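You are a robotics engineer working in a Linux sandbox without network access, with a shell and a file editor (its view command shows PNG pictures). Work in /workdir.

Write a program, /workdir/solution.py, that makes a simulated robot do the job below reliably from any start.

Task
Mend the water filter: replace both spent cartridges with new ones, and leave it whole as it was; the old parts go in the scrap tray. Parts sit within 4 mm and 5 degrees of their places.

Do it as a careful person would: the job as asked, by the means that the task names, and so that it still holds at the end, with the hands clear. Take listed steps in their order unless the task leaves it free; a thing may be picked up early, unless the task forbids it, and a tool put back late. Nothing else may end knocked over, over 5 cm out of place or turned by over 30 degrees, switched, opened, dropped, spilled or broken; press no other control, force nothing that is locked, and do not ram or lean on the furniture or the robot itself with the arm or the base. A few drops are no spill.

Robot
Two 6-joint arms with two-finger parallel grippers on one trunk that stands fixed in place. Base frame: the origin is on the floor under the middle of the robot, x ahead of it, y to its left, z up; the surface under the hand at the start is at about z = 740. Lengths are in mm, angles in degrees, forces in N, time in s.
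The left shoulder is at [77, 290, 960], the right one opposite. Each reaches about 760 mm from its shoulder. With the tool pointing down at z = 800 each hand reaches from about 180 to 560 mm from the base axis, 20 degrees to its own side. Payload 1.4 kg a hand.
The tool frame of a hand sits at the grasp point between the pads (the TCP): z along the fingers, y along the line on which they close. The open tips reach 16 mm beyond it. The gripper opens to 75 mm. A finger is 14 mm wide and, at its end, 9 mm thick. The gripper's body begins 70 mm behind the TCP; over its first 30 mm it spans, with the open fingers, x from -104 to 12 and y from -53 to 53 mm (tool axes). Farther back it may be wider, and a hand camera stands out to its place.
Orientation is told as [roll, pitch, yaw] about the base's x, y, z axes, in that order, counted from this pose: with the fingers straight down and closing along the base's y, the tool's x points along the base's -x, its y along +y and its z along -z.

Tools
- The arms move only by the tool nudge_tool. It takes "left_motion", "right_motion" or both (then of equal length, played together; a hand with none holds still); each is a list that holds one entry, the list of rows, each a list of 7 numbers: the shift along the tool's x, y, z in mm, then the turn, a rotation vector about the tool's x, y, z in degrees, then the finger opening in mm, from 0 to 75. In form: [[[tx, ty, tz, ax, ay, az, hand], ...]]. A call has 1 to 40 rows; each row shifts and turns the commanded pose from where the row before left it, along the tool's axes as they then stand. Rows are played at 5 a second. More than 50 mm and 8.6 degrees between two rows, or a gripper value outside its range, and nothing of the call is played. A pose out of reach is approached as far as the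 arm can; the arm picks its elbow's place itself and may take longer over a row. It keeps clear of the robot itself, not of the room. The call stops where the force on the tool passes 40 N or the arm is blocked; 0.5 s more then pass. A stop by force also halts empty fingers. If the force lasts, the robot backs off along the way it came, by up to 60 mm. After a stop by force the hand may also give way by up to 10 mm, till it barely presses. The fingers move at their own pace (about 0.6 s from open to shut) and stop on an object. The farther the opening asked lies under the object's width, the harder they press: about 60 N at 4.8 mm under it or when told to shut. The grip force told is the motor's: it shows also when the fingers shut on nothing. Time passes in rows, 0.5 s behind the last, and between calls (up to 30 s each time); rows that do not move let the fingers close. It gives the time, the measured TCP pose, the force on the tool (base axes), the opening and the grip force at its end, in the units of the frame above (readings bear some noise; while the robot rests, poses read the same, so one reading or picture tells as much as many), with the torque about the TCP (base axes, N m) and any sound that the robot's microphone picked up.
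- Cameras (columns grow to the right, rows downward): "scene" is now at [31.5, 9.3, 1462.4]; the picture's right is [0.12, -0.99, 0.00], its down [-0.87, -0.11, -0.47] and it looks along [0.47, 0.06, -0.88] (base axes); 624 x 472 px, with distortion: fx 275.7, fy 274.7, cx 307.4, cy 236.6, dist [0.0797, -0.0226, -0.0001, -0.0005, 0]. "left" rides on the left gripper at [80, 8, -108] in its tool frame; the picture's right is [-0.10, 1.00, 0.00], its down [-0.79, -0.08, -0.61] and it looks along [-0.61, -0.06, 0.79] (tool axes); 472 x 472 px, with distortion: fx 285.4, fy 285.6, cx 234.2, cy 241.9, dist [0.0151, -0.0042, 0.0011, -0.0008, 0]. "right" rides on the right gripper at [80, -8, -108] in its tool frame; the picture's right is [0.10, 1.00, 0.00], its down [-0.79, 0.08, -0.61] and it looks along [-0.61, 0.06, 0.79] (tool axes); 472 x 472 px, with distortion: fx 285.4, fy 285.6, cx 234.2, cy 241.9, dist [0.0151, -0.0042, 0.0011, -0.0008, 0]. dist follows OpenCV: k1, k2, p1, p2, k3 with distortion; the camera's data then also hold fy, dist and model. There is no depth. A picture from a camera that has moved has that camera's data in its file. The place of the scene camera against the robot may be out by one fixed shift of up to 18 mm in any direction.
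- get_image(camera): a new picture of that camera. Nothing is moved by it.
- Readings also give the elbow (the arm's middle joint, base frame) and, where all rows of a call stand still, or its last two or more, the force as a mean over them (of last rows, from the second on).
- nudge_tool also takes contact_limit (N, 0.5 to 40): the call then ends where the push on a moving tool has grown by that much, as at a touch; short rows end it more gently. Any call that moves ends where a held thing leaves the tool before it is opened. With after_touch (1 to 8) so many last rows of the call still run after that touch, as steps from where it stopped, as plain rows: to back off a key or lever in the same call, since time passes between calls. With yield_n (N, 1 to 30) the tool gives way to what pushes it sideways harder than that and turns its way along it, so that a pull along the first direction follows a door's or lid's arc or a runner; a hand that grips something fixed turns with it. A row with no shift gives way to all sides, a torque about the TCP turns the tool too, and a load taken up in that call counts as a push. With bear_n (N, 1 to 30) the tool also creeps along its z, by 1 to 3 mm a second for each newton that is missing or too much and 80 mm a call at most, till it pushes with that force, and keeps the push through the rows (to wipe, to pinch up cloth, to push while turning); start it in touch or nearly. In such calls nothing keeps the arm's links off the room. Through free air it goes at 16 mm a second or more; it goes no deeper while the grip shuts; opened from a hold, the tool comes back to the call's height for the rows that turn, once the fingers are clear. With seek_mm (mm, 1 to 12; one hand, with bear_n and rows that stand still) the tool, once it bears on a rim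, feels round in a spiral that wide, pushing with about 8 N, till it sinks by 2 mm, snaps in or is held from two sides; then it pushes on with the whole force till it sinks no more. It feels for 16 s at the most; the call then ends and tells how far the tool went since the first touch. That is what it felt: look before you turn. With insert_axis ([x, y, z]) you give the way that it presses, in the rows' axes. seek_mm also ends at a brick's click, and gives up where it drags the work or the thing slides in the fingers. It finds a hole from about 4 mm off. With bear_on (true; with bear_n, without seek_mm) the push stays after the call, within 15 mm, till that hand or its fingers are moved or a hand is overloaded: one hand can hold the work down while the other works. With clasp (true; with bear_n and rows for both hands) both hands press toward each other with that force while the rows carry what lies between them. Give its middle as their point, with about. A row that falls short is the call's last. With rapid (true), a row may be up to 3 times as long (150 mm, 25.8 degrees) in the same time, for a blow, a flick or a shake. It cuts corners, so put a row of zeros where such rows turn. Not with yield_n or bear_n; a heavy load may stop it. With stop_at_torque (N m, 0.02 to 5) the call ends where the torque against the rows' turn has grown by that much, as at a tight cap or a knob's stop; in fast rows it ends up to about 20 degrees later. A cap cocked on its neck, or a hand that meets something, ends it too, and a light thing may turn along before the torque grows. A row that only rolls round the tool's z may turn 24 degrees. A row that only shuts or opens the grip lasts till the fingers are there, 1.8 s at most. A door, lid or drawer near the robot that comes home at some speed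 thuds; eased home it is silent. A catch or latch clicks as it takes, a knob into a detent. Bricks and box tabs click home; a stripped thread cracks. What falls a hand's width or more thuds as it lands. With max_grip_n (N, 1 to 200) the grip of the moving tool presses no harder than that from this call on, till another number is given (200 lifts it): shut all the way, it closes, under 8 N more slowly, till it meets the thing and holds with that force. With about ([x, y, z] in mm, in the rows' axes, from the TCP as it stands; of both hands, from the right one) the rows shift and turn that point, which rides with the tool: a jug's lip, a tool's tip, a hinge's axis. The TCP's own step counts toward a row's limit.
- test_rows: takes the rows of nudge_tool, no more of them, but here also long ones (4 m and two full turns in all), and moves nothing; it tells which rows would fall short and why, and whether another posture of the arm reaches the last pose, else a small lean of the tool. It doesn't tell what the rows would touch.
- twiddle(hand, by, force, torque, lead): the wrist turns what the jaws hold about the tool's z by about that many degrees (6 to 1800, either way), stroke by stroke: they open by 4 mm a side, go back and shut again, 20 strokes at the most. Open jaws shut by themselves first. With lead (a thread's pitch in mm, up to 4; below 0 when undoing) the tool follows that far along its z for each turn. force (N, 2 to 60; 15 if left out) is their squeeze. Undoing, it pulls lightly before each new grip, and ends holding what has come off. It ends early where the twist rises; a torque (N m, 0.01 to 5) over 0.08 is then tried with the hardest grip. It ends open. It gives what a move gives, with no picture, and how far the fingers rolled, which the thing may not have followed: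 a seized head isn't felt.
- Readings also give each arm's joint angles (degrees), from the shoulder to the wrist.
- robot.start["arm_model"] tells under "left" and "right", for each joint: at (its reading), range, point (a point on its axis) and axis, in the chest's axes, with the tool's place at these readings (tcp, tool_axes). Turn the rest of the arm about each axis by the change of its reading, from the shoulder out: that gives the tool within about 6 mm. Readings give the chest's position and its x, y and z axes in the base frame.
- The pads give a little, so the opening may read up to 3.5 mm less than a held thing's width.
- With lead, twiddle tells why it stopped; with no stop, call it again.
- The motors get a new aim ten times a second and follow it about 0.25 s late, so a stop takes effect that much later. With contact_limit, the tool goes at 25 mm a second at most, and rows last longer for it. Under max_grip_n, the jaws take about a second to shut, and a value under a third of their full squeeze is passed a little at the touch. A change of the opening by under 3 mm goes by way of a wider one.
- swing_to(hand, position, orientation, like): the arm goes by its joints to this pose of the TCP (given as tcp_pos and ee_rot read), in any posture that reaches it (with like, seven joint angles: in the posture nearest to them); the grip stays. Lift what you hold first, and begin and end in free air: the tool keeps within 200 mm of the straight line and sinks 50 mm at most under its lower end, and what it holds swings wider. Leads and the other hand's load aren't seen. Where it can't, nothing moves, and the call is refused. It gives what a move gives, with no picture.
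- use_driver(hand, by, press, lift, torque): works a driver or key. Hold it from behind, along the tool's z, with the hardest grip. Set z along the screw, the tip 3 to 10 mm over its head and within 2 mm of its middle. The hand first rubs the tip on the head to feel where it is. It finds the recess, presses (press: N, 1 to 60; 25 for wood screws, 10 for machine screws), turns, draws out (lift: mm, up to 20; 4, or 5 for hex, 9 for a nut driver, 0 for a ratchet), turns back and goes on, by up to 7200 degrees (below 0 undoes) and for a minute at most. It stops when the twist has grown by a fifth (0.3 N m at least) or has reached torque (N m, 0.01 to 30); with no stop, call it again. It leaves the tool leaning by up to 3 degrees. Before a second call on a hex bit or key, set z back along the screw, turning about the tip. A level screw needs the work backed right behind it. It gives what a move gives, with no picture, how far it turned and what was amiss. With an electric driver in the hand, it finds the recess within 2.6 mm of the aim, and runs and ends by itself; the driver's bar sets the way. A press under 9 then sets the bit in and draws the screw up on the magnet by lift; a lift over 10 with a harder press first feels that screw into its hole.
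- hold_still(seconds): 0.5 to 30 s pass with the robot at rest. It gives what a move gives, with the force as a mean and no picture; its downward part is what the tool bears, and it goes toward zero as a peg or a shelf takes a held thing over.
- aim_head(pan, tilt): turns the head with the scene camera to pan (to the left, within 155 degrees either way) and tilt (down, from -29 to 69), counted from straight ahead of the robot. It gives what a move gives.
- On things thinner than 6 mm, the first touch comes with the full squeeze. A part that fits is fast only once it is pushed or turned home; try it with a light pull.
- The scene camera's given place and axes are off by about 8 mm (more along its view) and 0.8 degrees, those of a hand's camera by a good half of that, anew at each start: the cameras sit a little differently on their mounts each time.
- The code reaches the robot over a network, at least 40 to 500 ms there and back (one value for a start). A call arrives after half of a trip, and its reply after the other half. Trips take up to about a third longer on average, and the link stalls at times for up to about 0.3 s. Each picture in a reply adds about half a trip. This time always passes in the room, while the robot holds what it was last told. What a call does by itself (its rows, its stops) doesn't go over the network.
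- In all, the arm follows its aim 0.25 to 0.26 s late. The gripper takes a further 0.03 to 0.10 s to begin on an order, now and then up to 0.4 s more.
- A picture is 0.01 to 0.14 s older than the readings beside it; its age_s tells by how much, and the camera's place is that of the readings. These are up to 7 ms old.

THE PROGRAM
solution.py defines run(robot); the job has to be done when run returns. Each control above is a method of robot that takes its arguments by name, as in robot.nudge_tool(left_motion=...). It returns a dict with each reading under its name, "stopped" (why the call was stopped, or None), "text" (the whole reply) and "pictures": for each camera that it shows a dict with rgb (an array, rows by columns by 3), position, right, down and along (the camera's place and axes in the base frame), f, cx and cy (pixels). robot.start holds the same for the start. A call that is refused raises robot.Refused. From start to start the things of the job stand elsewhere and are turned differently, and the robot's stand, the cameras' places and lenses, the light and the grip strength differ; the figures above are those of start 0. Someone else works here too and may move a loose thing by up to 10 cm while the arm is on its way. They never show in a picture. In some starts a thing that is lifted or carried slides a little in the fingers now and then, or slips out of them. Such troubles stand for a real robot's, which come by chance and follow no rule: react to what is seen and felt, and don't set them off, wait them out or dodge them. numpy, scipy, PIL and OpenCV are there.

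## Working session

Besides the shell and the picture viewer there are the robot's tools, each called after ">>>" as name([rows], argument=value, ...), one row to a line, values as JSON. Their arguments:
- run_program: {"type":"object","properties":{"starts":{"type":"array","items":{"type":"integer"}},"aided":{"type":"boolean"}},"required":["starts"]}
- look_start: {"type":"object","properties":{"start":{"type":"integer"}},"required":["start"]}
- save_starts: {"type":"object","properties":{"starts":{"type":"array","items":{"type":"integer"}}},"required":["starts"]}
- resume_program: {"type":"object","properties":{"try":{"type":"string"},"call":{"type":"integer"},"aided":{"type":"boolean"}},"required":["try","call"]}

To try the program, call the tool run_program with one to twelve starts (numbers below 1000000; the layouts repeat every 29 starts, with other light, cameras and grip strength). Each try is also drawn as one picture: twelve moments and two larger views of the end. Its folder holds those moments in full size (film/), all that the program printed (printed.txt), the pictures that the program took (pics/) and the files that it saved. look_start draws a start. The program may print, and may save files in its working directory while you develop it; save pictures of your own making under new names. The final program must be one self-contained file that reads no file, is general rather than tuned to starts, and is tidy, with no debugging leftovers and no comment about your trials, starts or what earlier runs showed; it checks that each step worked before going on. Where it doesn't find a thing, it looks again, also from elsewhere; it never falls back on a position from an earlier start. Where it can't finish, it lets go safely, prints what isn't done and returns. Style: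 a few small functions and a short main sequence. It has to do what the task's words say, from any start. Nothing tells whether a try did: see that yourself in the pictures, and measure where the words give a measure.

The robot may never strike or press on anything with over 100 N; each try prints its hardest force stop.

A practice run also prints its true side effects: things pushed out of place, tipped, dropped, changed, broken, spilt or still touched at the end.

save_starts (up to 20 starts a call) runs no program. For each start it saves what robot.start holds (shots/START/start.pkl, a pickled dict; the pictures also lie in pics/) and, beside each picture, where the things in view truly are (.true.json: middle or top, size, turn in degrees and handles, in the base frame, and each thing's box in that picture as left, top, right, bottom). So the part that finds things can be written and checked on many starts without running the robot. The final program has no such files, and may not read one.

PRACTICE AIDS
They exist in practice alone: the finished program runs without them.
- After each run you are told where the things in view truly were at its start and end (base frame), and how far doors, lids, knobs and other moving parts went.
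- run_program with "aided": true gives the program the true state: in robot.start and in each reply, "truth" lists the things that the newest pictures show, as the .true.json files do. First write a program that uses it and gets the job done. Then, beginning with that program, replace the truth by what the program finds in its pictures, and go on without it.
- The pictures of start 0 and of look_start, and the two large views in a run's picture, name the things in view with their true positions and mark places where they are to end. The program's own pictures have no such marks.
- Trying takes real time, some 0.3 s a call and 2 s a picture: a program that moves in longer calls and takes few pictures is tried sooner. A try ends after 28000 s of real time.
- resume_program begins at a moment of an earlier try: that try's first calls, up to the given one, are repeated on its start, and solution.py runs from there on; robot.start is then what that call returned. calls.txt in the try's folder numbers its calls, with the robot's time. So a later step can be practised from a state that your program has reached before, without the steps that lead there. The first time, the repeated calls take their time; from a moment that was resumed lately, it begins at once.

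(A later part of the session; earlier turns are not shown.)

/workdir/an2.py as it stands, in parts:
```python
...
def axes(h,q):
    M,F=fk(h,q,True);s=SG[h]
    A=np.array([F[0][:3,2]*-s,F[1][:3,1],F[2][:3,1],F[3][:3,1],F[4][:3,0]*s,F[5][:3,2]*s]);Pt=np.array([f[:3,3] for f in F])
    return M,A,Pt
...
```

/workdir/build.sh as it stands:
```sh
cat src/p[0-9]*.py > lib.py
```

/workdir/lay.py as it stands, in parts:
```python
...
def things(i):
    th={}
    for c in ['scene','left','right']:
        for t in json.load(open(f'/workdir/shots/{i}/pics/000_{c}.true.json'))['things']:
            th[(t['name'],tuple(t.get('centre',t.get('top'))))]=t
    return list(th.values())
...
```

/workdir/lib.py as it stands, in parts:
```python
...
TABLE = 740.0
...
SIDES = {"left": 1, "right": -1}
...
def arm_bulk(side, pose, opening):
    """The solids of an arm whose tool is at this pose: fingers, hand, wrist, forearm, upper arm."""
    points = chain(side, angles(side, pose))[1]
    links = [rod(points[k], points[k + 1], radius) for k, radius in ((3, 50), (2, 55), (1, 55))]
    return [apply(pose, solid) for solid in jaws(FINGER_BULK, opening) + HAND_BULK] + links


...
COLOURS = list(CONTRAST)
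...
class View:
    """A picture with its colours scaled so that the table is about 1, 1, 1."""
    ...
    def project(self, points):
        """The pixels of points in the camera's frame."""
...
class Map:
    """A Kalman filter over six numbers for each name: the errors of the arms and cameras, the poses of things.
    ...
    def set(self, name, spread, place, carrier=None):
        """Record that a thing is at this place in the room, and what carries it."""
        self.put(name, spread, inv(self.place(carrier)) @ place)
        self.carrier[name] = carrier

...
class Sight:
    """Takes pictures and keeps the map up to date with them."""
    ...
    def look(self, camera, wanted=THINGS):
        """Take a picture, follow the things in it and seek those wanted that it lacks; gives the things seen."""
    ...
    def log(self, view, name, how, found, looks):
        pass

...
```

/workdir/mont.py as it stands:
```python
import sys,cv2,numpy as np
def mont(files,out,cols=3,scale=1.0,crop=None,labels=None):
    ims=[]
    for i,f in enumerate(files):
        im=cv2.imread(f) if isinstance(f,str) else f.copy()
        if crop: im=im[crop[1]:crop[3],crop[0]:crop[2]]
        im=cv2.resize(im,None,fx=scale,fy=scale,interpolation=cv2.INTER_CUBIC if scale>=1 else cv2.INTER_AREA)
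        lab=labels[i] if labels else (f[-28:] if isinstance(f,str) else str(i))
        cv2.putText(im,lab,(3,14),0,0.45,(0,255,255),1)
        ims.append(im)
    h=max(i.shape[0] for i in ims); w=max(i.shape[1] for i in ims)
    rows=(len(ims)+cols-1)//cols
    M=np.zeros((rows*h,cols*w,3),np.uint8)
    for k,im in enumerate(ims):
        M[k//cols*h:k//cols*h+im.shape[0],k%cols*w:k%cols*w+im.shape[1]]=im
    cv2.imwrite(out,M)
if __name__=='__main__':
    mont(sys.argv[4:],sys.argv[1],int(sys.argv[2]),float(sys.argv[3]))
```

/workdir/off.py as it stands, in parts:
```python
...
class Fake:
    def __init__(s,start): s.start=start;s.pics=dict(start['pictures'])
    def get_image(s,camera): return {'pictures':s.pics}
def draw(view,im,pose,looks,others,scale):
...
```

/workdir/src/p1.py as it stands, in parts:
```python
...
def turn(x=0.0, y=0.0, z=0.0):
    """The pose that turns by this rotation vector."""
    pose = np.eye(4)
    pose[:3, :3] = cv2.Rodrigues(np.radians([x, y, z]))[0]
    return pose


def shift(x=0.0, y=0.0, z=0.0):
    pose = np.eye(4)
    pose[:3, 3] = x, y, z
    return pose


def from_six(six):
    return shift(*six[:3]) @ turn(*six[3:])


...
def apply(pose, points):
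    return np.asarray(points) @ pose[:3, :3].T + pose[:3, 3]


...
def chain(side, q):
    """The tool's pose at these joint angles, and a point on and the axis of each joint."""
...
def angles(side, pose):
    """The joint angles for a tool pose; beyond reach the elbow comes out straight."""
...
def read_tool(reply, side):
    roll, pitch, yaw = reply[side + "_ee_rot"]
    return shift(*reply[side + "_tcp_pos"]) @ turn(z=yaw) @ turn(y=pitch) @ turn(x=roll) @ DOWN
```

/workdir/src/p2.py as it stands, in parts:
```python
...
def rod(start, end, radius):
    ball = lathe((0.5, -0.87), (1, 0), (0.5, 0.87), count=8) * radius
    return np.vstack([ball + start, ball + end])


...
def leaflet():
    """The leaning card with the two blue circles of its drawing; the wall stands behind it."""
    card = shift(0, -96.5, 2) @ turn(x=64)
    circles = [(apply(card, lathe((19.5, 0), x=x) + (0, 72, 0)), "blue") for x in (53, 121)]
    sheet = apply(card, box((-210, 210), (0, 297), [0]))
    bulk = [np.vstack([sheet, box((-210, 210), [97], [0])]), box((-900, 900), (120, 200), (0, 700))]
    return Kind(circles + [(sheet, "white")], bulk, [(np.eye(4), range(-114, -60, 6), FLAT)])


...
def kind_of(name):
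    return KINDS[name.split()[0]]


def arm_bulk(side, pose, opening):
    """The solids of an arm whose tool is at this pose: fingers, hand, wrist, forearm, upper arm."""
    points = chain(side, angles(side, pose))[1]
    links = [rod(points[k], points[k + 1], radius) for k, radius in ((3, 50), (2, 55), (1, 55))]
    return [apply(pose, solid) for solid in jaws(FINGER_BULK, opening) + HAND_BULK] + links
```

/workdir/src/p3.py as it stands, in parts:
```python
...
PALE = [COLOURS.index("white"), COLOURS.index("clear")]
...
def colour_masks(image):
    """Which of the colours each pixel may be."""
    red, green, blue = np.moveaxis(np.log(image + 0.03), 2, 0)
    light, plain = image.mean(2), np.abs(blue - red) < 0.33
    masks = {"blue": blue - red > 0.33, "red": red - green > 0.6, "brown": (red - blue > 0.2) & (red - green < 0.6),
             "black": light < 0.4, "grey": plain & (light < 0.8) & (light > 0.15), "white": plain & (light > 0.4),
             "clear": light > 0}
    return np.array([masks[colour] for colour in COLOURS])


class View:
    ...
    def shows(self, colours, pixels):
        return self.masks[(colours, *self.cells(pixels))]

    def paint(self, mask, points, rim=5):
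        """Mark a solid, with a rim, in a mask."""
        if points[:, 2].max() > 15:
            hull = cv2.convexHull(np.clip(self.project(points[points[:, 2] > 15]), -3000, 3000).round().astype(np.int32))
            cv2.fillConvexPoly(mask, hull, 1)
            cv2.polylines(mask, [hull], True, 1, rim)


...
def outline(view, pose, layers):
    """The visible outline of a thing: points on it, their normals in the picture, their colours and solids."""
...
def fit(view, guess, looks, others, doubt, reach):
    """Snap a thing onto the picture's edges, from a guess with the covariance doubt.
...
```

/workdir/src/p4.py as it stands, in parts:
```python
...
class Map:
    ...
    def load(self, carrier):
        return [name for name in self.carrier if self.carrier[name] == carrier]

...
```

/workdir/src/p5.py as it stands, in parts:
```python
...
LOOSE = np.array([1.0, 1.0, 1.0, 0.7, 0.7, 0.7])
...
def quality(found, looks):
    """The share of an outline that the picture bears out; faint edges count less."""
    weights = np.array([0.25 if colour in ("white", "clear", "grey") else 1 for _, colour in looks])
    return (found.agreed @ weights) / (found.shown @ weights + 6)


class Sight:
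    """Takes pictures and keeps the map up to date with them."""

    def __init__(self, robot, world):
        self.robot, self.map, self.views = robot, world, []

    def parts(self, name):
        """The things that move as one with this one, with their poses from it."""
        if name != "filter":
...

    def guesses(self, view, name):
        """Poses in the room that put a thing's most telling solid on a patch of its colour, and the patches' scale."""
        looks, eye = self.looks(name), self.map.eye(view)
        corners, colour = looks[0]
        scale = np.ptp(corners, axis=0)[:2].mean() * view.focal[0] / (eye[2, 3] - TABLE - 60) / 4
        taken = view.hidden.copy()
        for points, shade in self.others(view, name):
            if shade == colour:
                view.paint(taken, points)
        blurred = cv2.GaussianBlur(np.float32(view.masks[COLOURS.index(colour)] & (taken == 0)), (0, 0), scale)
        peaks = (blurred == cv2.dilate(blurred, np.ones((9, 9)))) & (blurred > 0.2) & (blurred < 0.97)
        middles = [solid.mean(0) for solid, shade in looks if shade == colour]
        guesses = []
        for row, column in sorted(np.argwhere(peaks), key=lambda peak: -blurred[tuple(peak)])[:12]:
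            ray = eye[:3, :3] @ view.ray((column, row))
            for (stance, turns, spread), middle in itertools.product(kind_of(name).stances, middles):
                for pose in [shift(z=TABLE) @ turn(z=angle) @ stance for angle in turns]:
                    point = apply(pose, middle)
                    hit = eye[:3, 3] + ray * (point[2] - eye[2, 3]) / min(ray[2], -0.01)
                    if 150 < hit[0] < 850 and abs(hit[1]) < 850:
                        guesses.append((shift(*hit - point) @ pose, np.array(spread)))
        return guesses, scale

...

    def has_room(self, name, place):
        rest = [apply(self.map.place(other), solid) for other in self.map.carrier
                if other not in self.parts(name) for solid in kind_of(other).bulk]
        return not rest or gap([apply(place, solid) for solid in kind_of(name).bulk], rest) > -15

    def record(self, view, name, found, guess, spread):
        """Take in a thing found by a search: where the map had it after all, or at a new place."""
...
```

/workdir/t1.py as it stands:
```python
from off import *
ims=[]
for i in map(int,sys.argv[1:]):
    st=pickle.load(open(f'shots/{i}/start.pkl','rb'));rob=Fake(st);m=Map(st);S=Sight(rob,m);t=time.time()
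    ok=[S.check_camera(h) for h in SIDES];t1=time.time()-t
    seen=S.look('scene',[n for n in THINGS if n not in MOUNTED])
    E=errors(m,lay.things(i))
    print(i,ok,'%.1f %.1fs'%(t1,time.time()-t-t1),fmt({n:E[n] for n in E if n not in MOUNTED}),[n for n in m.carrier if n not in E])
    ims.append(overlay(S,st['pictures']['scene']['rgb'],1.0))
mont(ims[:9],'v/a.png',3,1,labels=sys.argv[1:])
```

View /workdir/v/a.png

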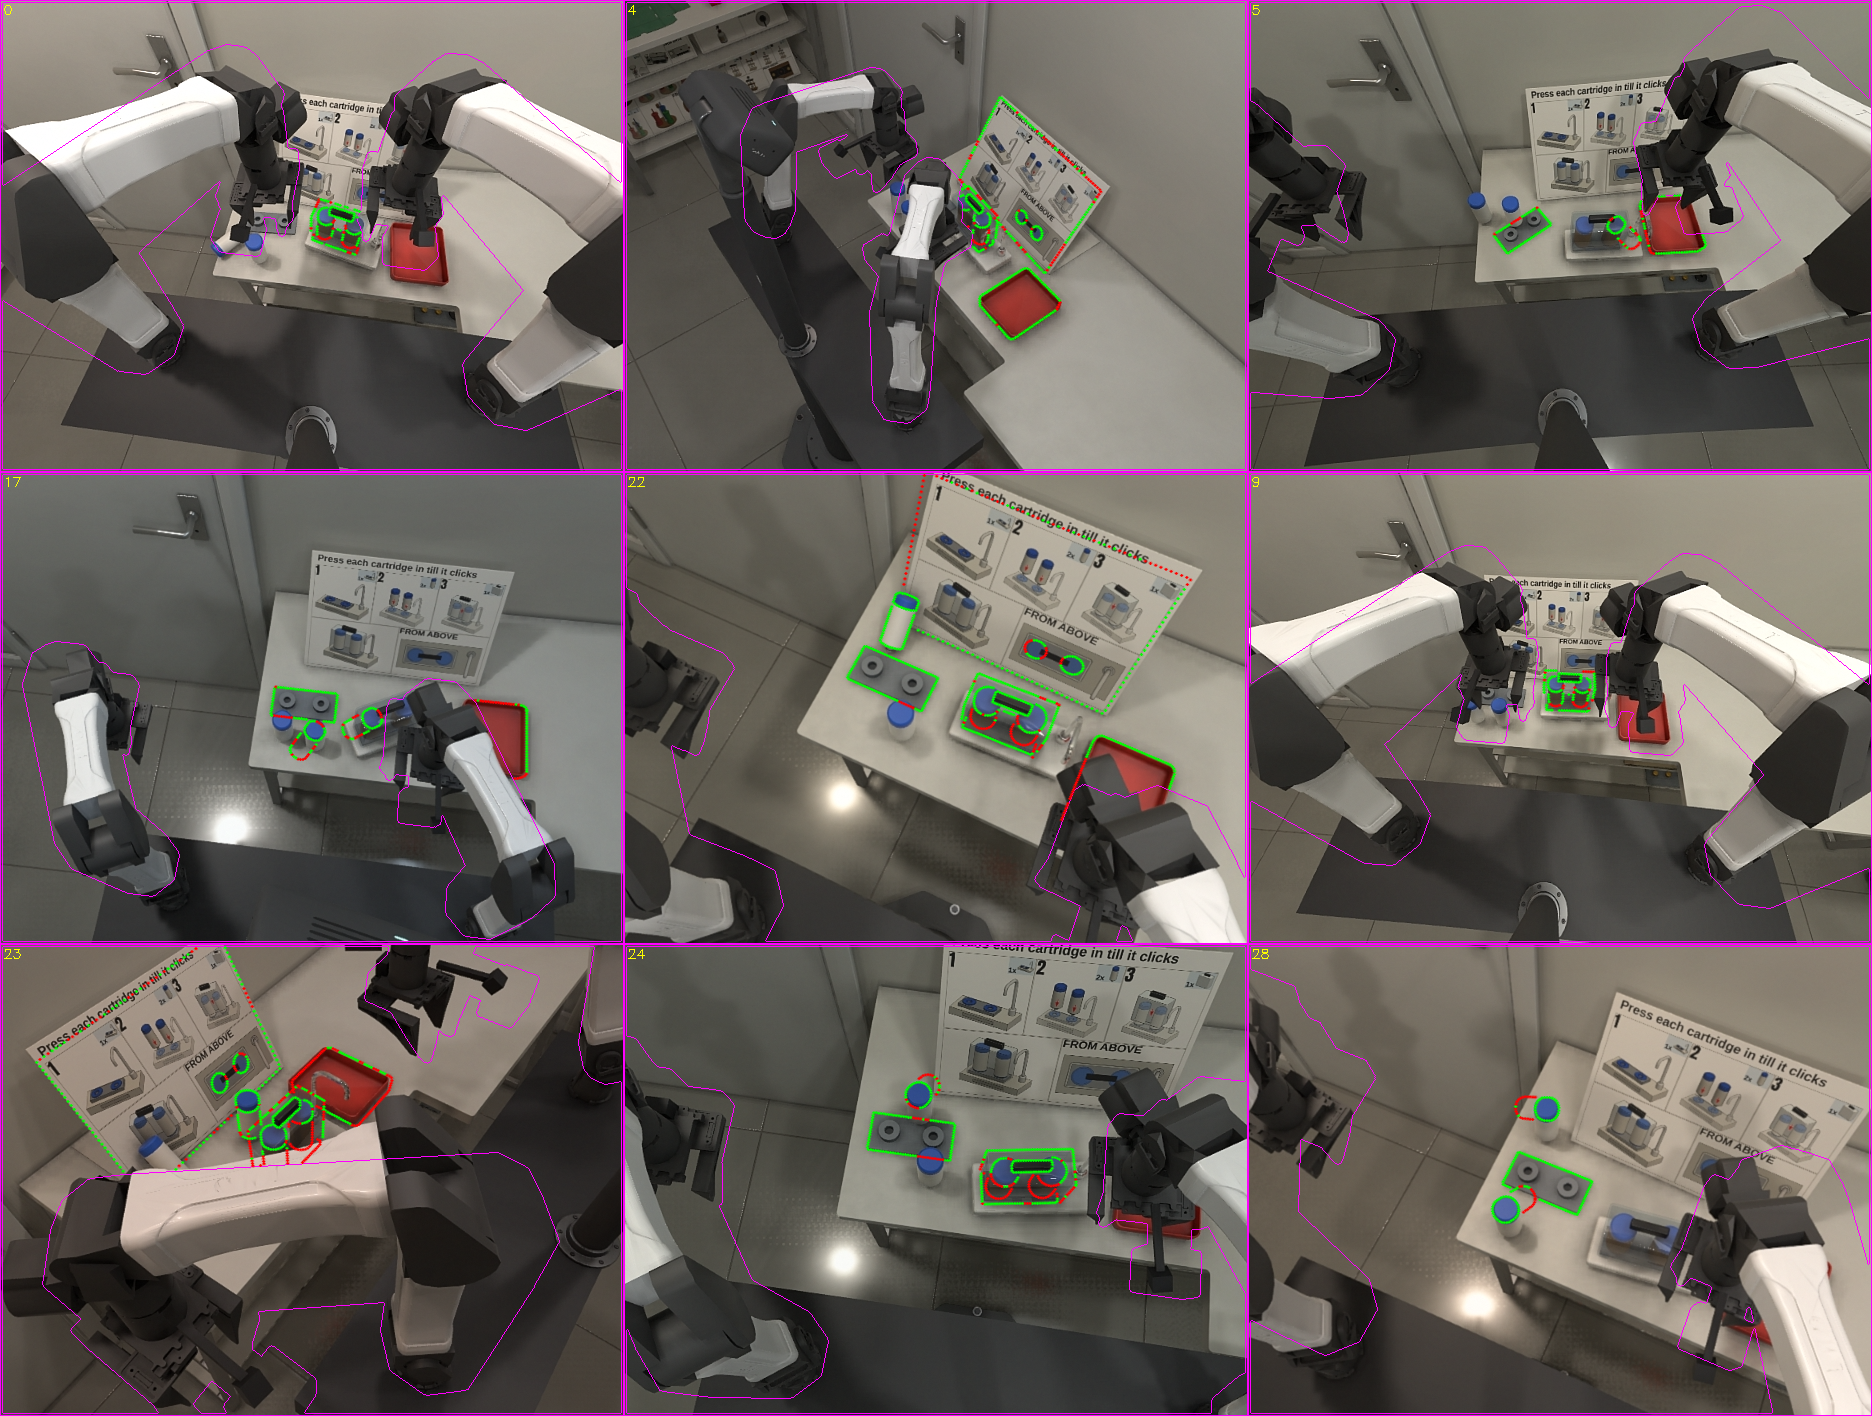

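```bash
cd /workdir && cat > t2.py <<'E'
from off import *
from scipy.optimize import least_squares
C={17:[(312,78),(514,100),(479,214),(305,195)],4:[(378,96),(486,187),(424,271),None],22:[None,(578,98),(486,243),None],5:[(277,88),None,None,(290,198)],28:[(368,48),None,None,(323,198)]}
ims=[]
for i in C:
    st=pickle.load(open(f'shots/{i}/start.pkl','rb'));im=st['pictures']['scene']['rgb'][...,::-1]
    for c in C[i]:
        if c:
            p=cv2.getRectSubPix(im,(25,25),c);p=cv2.resize(p,None,fx=8,fy=8,interpolation=cv2.INTER_CUBIC);p=np.clip((p.astype(float)-p.mean())*3+128,0,255).astype(np.uint8);cv2.circle(p,(100,100),3,(0,0,255),-1);ims.append(p)
mont(ims,'v/a.png',7,1)
# colours
for i in (0,5,9,22,24,28,17):
    st=pickle.load(open(f'shots/{i}/start.pkl','rb'));v=View('scene',st['pictures']['scene']);T=lay.things(i);eye=inv(v.told)
    print(i,np.median(st['pictures']['scene']['rgb'][v.image.mean(2)>.95],0))
E
python t2.py; python - <<'E'
import sys;sys.path.insert(0,'/workdir')
from off import *
ims=[]
fs=['shots/5','shots/22','shots/28']
P=[('scene',pickle.load(open(f'/workdir/{f}/start.pkl','rb'))['pictures']['scene']) for f in fs]
for s,ks in((0,(3,8)),(22,(1,3)),(7,(3,))):
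    L=[r['pictures'] for n,k,r in pickle.load(open(f'/workdir/runs/014_start{s}/log.pkl','rb')) if n=='get_image']
    P+=[list(L[k].items())[0] for k in ks]
for c,p in P:
    v=View(c,p);o=np.zeros(v.image.shape,np.uint8)
    for col,rgb in(('white',(200,200,200)),('grey',(120,120,120)),('black',(30,30,30)),('brown',(30,90,150)),('red',(0,0,255)),('blue',(255,0,0))): o[v.masks[COLOURS.index(col)]]=rgb
    ims.append(o[:,-472:] if c=='scene' else o)
mont(ims,'/workdir/v/b.png',4,.9)
E
```

```text
0 [186. 178. 166.]
5 [154. 150. 135.]
9 [176. 170. 157.]
22 [179. 173. 158.]
24 [145. 144. 133.]
28 [188. 175. 158.]
17 [143. 145. 141.]
```

View /workdir/v/a.png

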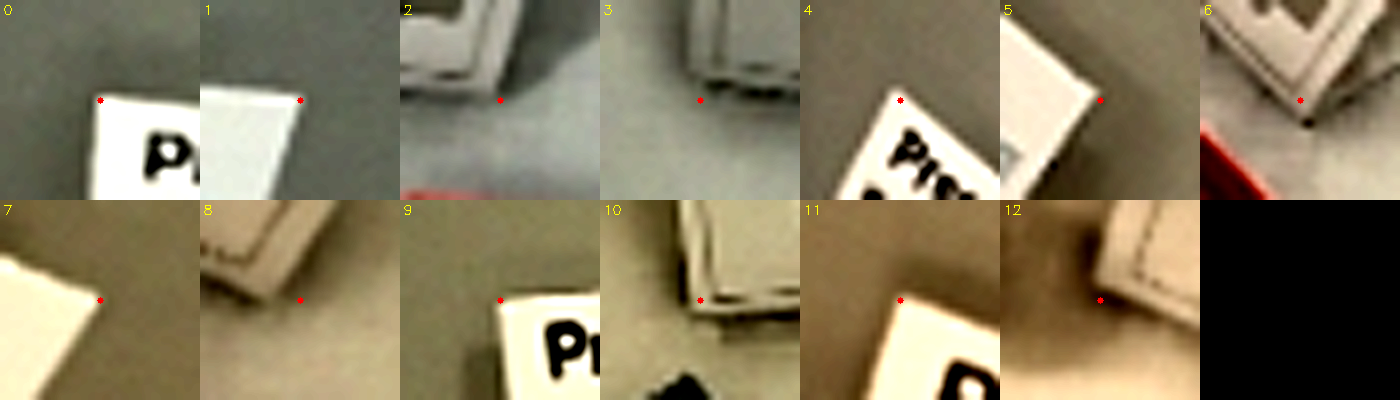

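View /workdir/v/b.png

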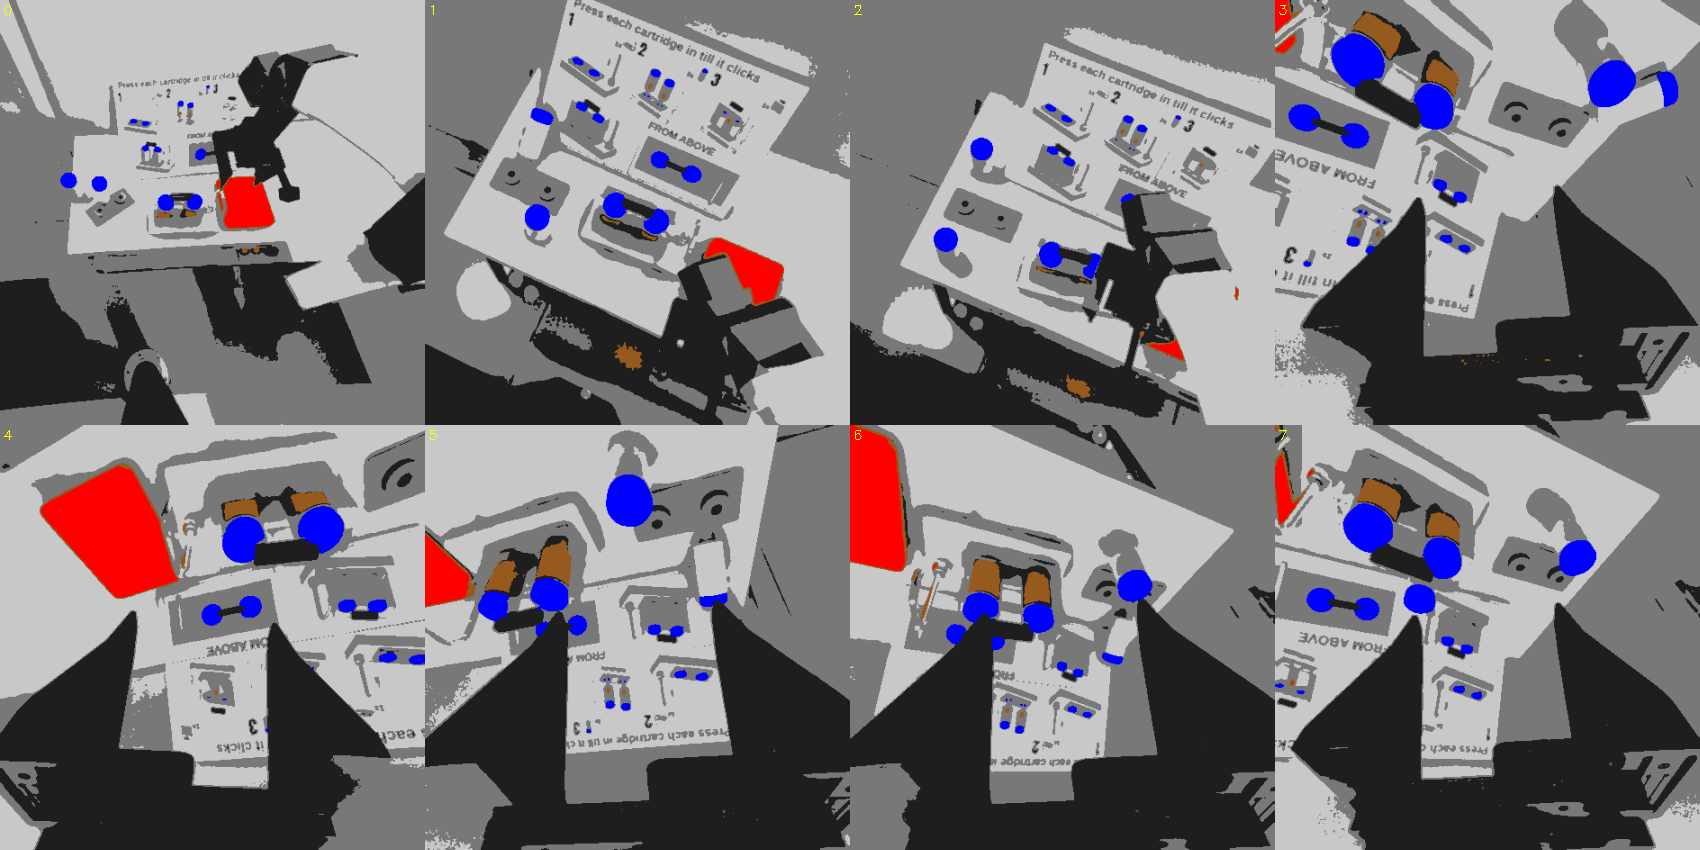

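```bash
cd /workdir && cat > t2.py <<'E'
from off import *
from scipy.optimize import least_squares
C={17:[(311.5,77.5),(514.3,99.5),(478.5,213),(304,192)],4:[(377.3,94.7),(486,186),(425,273.5),None],5:[(276.7,88),None,None,(289.5,199.5)],28:[(368,48),None,None,(322.5,196.5)]}
D={}
for i in C:
    st=pickle.load(open(f'shots/{i}/start.pkl','rb'));v=View('scene',st['pictures']['scene']);T=lay.things(i)
    t=[t for t in T if t['name']=='filter leaflet'][0];L=shift(*t['centre'][:2],740)@turn(z=t['yaw'])
    tr=[t for t in T if t['name'] in('scrap tray','cartridge holder')]
    m=Map(st);S=Sight(Fake(st),m)
    for t in tr: m.set('tray' if 'tray' in t['name'] else 'holder',(.5,.5,.1,.1,.1,.5),shift(*t['centre'][:2],740)@turn(z=t['yaw']))
    print(i,S.look('scene',['tray','holder']),m.mean[:6]);sl=m.slot['scene']
    n,lab,stt,cen=cv2.connectedComponentsWithStats(v.masks[0].astype(np.uint8))
    D[i]=(v,L,m.mean[sl].copy(),np.linalg.cholesky(inv(m.cov[np.ix_(sl,sl)])).T,cen[stt[:,4]>40][1:])
def res(p,show=0):
    a,y0,z0,w,h,x1,x2,yc=p[:8];out=[]
    card=shift(0,y0,z0)@turn(x=a)
    for k,i in enumerate(C):
        v,L,mu,W,cen=D[i];e=p[8+6*k:14+6*k];out+=list(W@(e-mu));Z=inv(v.told@from_six(e))@L@card
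        for c,P in zip(C[i],[(-w/2,h,0),(w/2,h,0),(w/2,0,0),(-w/2,0,0)]):
            if c: out+=list((v.project(apply(Z,P))-c)*2)
        if i in(17,4):
            for x in(x1,x2):
                q=v.project(apply(Z,(x,yc,0)));out+=list((q-cen[np.argmin(norm(cen-q,axis=1))])*1)
    return np.array(out+[(z0-1)/.5])
r=least_squares(res,np.r_[62,-96,2,420,297,53,121,72,np.concatenate([D[i][2] for i in C])]);print(r.x[:8],np.abs(r.fun).max(),r.fun.std())
E
python t2.py; python - <<'E'
import sys;sys.path.insert(0,'/workdir')
from off import *
import glob
ims=[]
for i in (4,17,22,23,24,28):
    st=pickle.load(open(f'/workdir/shots/{i}/start.pkl','rb'));v=View('scene',st['pictures']['scene']);m=Map(st);eye=inv(v.told)
    im=np.clip((st['pictures']['scene']['rgb'][...,::-1]/255.)**.6*255,0,255).astype(np.uint8)
    for h in SIDES:
        for k,b in enumerate(arm_bulk(h,read_tool(st,h),75)):
            p=apply(eye,b)
            if p[:,2].min()>15: cv2.polylines(im,[cv2.convexHull((v.project(p)).astype(np.int32))],True,[(0,255,0),(255,0,255),(0,255,255)][k%3],1)
    ims.append(im)
mont(ims,'/workdir/v/b.png',3,1)
E
```

```text
17 ['tray', 'holder'] [-8.5 -7.4 -4.3  1.  -0.7 -0. ]
4 ['tray'] [ -5.7   4.1 -19.3  -0.4  -0.6  -0. ]
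5 ['tray', 'holder'] [-11.7   6.4 -19.4   0.5  -0.    0.6]
28 ['holder'] [  7.  -10.    3.6   1.    0.7  -0.1]
[ 61.  -93.6   1.1 419.2 303.6  47.2 115.1  67.2] 1.1320669942466566 0.4271047403290346
```

View /workdir/v/b.png

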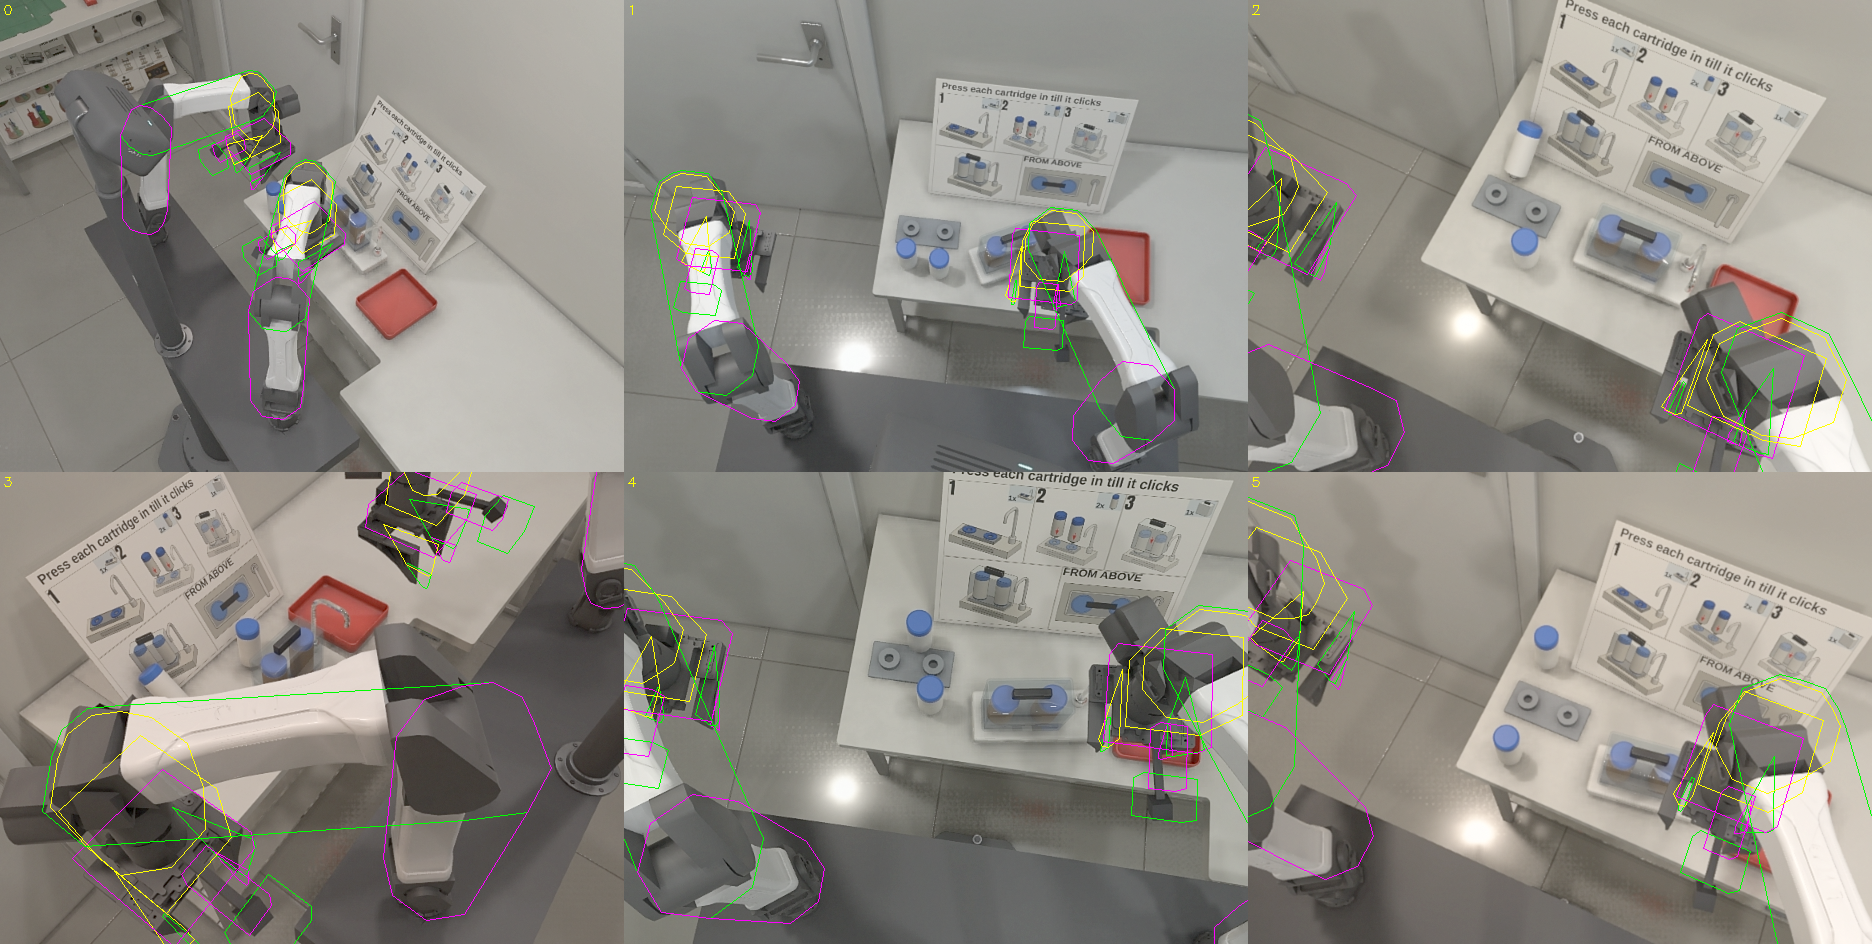

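```bash
cd /workdir && python - <<'E'
import re
def sub(f,a,b):
    s=open(f).read();assert a in s,a;open(f,'w').write(s.replace(a,b))
sub('src/p2.py','shift(0, -96.5, 2) @ turn(x=64)','shift(0, -94, 1) @ turn(x=61)')
sub('src/p2.py','(0, 72, 0)), "blue") for x in (53, 121)]','(0, 67, 0)), "blue") for x in (47, 115)]')
sub('src/p2.py','(0, 297), [0]','(0, 303), [0]')
sub('src/p2.py','''    points = chain(side, angles(side, pose))[1]
    links = [rod(points[k], points[k + 1], radius) for k, radius in ((3, 50), (2, 55), (1, 55))]
''','''    _, (_, base, elbow, pitch, wrist, _), axes = chain(side, angles(side, pose))
    knuckle = elbow + np.cross(pitch - elbow, axes[2]) / 4
    links = [rod(wrist, wrist + axes[4] * SIDES[side] * 70, 40), rod(pitch, wrist, 52), rod(knuckle, pitch, 46), rod(base, elbow, 55)]
''')
sub('src/p3.py','"brown": (red - blue > 0.2) & (red - green < 0.6),','"brown": (red - blue > 0.05) & (light < 0.7),')
s=open('src/p5.py').read()
a=s.index('    def guesses(');b=s.index('    def has_room(')
s=s[:a]+'''    def patches(self, view, name):
        """Rays to the patches of a thing's most telling colour that nothing else accounts for, and their scale."""
        (corners, colour), eye = self.looks(name)[0], self.map.eye(view)
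        scale = np.ptp(corners, axis=0)[:2].mean() * view.focal[0] / (eye[2, 3] - TABLE - 60) / 4
        taken = view.hidden.copy()
        for points, shade in self.others(view, name):
            if shade == colour:
                view.paint(taken, points)
        blurred = cv2.GaussianBlur(np.float32(view.masks[COLOURS.index(colour)] & (taken == 0)), (0, 0), scale)
        peaks = (blurred == cv2.dilate(blurred, np.ones((9, 9)))) & (blurred > 0.2) & (blurred < 0.97)
        peaks = sorted(np.argwhere(peaks), key=lambda peak: -blurred[tuple(peak)])
        return [eye[:3, :3] @ view.ray(peak[::-1]) for peak in peaks[:10]], scale

    def search(self, view, name):
        """Seek a thing anywhere in a view, resting in any of its stances."""
        looks, eye = self.looks(name), self.map.eye(view)
        others = [points for points, _ in self.others(view, name)]
        rays, scale = self.patches(view, name)
        middles = [corners.mean(0) for corners, colour in looks if colour == looks[0][1]][:2]
        fits = []
        for ray, middle, (rank, (stance, turns, spread)) in itertools.product(rays, middles, enumerate(kind_of(name).stances)):
            guesses = [onto_ray(shift(z=TABLE) @ turn(z=angle) @ stance, middle, eye[:3, 3], ray) for angle in turns]
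            guesses = [(promise(view, inv(eye) @ guess, looks, scale), k, guess) for k, guess in enumerate(guesses)
                       if 150 < guess[0, 3] < 850 and abs(guess[1, 3]) < 850]
            for chance, _, guess in sorted(guesses)[-3:]:
                if chance > 0.3:
                    doubt = np.diag(np.square(spread) + LOOSE ** 2)
                    found = fit(view, inv(eye) @ guess, looks, others, doubt, max(4, scale))
                    fits.append((quality(found, looks) - 0.03 * rank, found, guess, np.array(spread), chance))
        for score, found, guess, spread, chance in sorted(fits, key=lambda item: -item[0]):
            self.log(view, name, "search %.2f" % chance, found, looks)
            if score > 0.6 and self.has_room(name, eye @ found.pose):
                return self.record(view, name, found, guess, spread)
        return False

'''+s[b:]
s=s.replace('''class Sight:''','''def onto_ray(pose, point, origin, ray):
    """Slide a pose over the table until a point of it lies on a ray."""
    point = apply(pose, point)
    return shift(*origin + ray * (point[2] - origin[2]) / min(ray[2], -0.01) - point) @ pose


def promise(view, pose, looks, scale):
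    """A quick rating of a rough pose: are the colours right just inside its outline, and other outside?"""
    layers = [(corners, COLOURS.index(colour), view.hidden) for corners, colour in looks if colour != "clear"]
    spots, normals, colours, _ = outline(view, pose, layers)
    pixels, step = view.project(apply(pose, spots)), normals * max(1.5, 0.3 * scale)
    right = view.shows(colours, pixels - step) & (np.isin(colours, PALE) | ~view.shows(colours, pixels + step))
    return np.mean([right[colours == colour].mean() for colour in set(colours)] or [0])


class Sight:''')
open('src/p5.py','w').write(s)
E
cat > ed.py <<'E'
def sub(f,a,b,n=1):
    f='/workdir/src/'+f+'.py' if '.' not in f else f
    s=open(f).read();assert s.count(a)>=1,('missing',a);assert n==0 or s.count(a)==n,('count',s.count(a),a);open(f,'w').write(s.replace(a,b))
def cut(f,a,b,new):
    f='/workdir/src/'+f+'.py' if '.' not in f else f
    s=open(f).read();i=s.index(a);j=s.index(b,i+1) if b else len(s);open(f,'w').write(s[:i]+new+s[j:])
E
sh build.sh && python t1.py 0 4 5 17 22 9 23 24 28
```

```text
0 [True, True] 1.3 5.4s filter(16,-11,-0|-0) leaflet(17,-15,0|-0) []
4 [True, True] 1.5 3.9s tray(26,-2,-0|-0) filter(30,-3,-0|1) leaflet(30,-1,0|-0) fresh1(26,-2,-0|1) []
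5 [True, True] 1.5 8.7s tray(9,-11,0|0) filter(13,-9,-0|1) leaflet(10,-8,-0|1) holder(7,-8,-0|1) fresh1(15,-6,-13|1) fresh2(89,18,-23|74) []
17 [True, True] 1.6 8.6s filter(0,-18,-0|-1) leaflet(-3,-22,0|-0) holder(-3,-21,-0|-0) fresh1(-0,-20,-6|1) fresh2(-1,-20,-5|1) []
22 [True, True] 1.5 9.5s filter(-2,9,-0|0) holder(-8,11,-0|0) fresh1(-7,11,-5|3) fresh2(-4,12,-10|1) ['leaflet']
9 [True, True] 1.7 2.2s filter(21,22,-0|-0) leaflet(24,19,0|0) []
23 [True, True] 1.7 10.3s tray(27,2,-0|0) filter(28,1,-0|0) fresh1(28,-1,-5|1) fresh2(23,2,0|2) ['leaflet']
24 [True, True] 1.5 8.9s filter(19,-3,0|0) leaflet(24,-10,-0|0) holder(21,-4,0|0) fresh1(21,-3,-9|1) fresh2(24,-3,-9|1) []
28 [True, True] 1.7 10.1s filter(-23,3,-0|0) holder(-27,4,0|0) fresh1(8,42,-19|55) fresh2(16,33,-45|36) []
```

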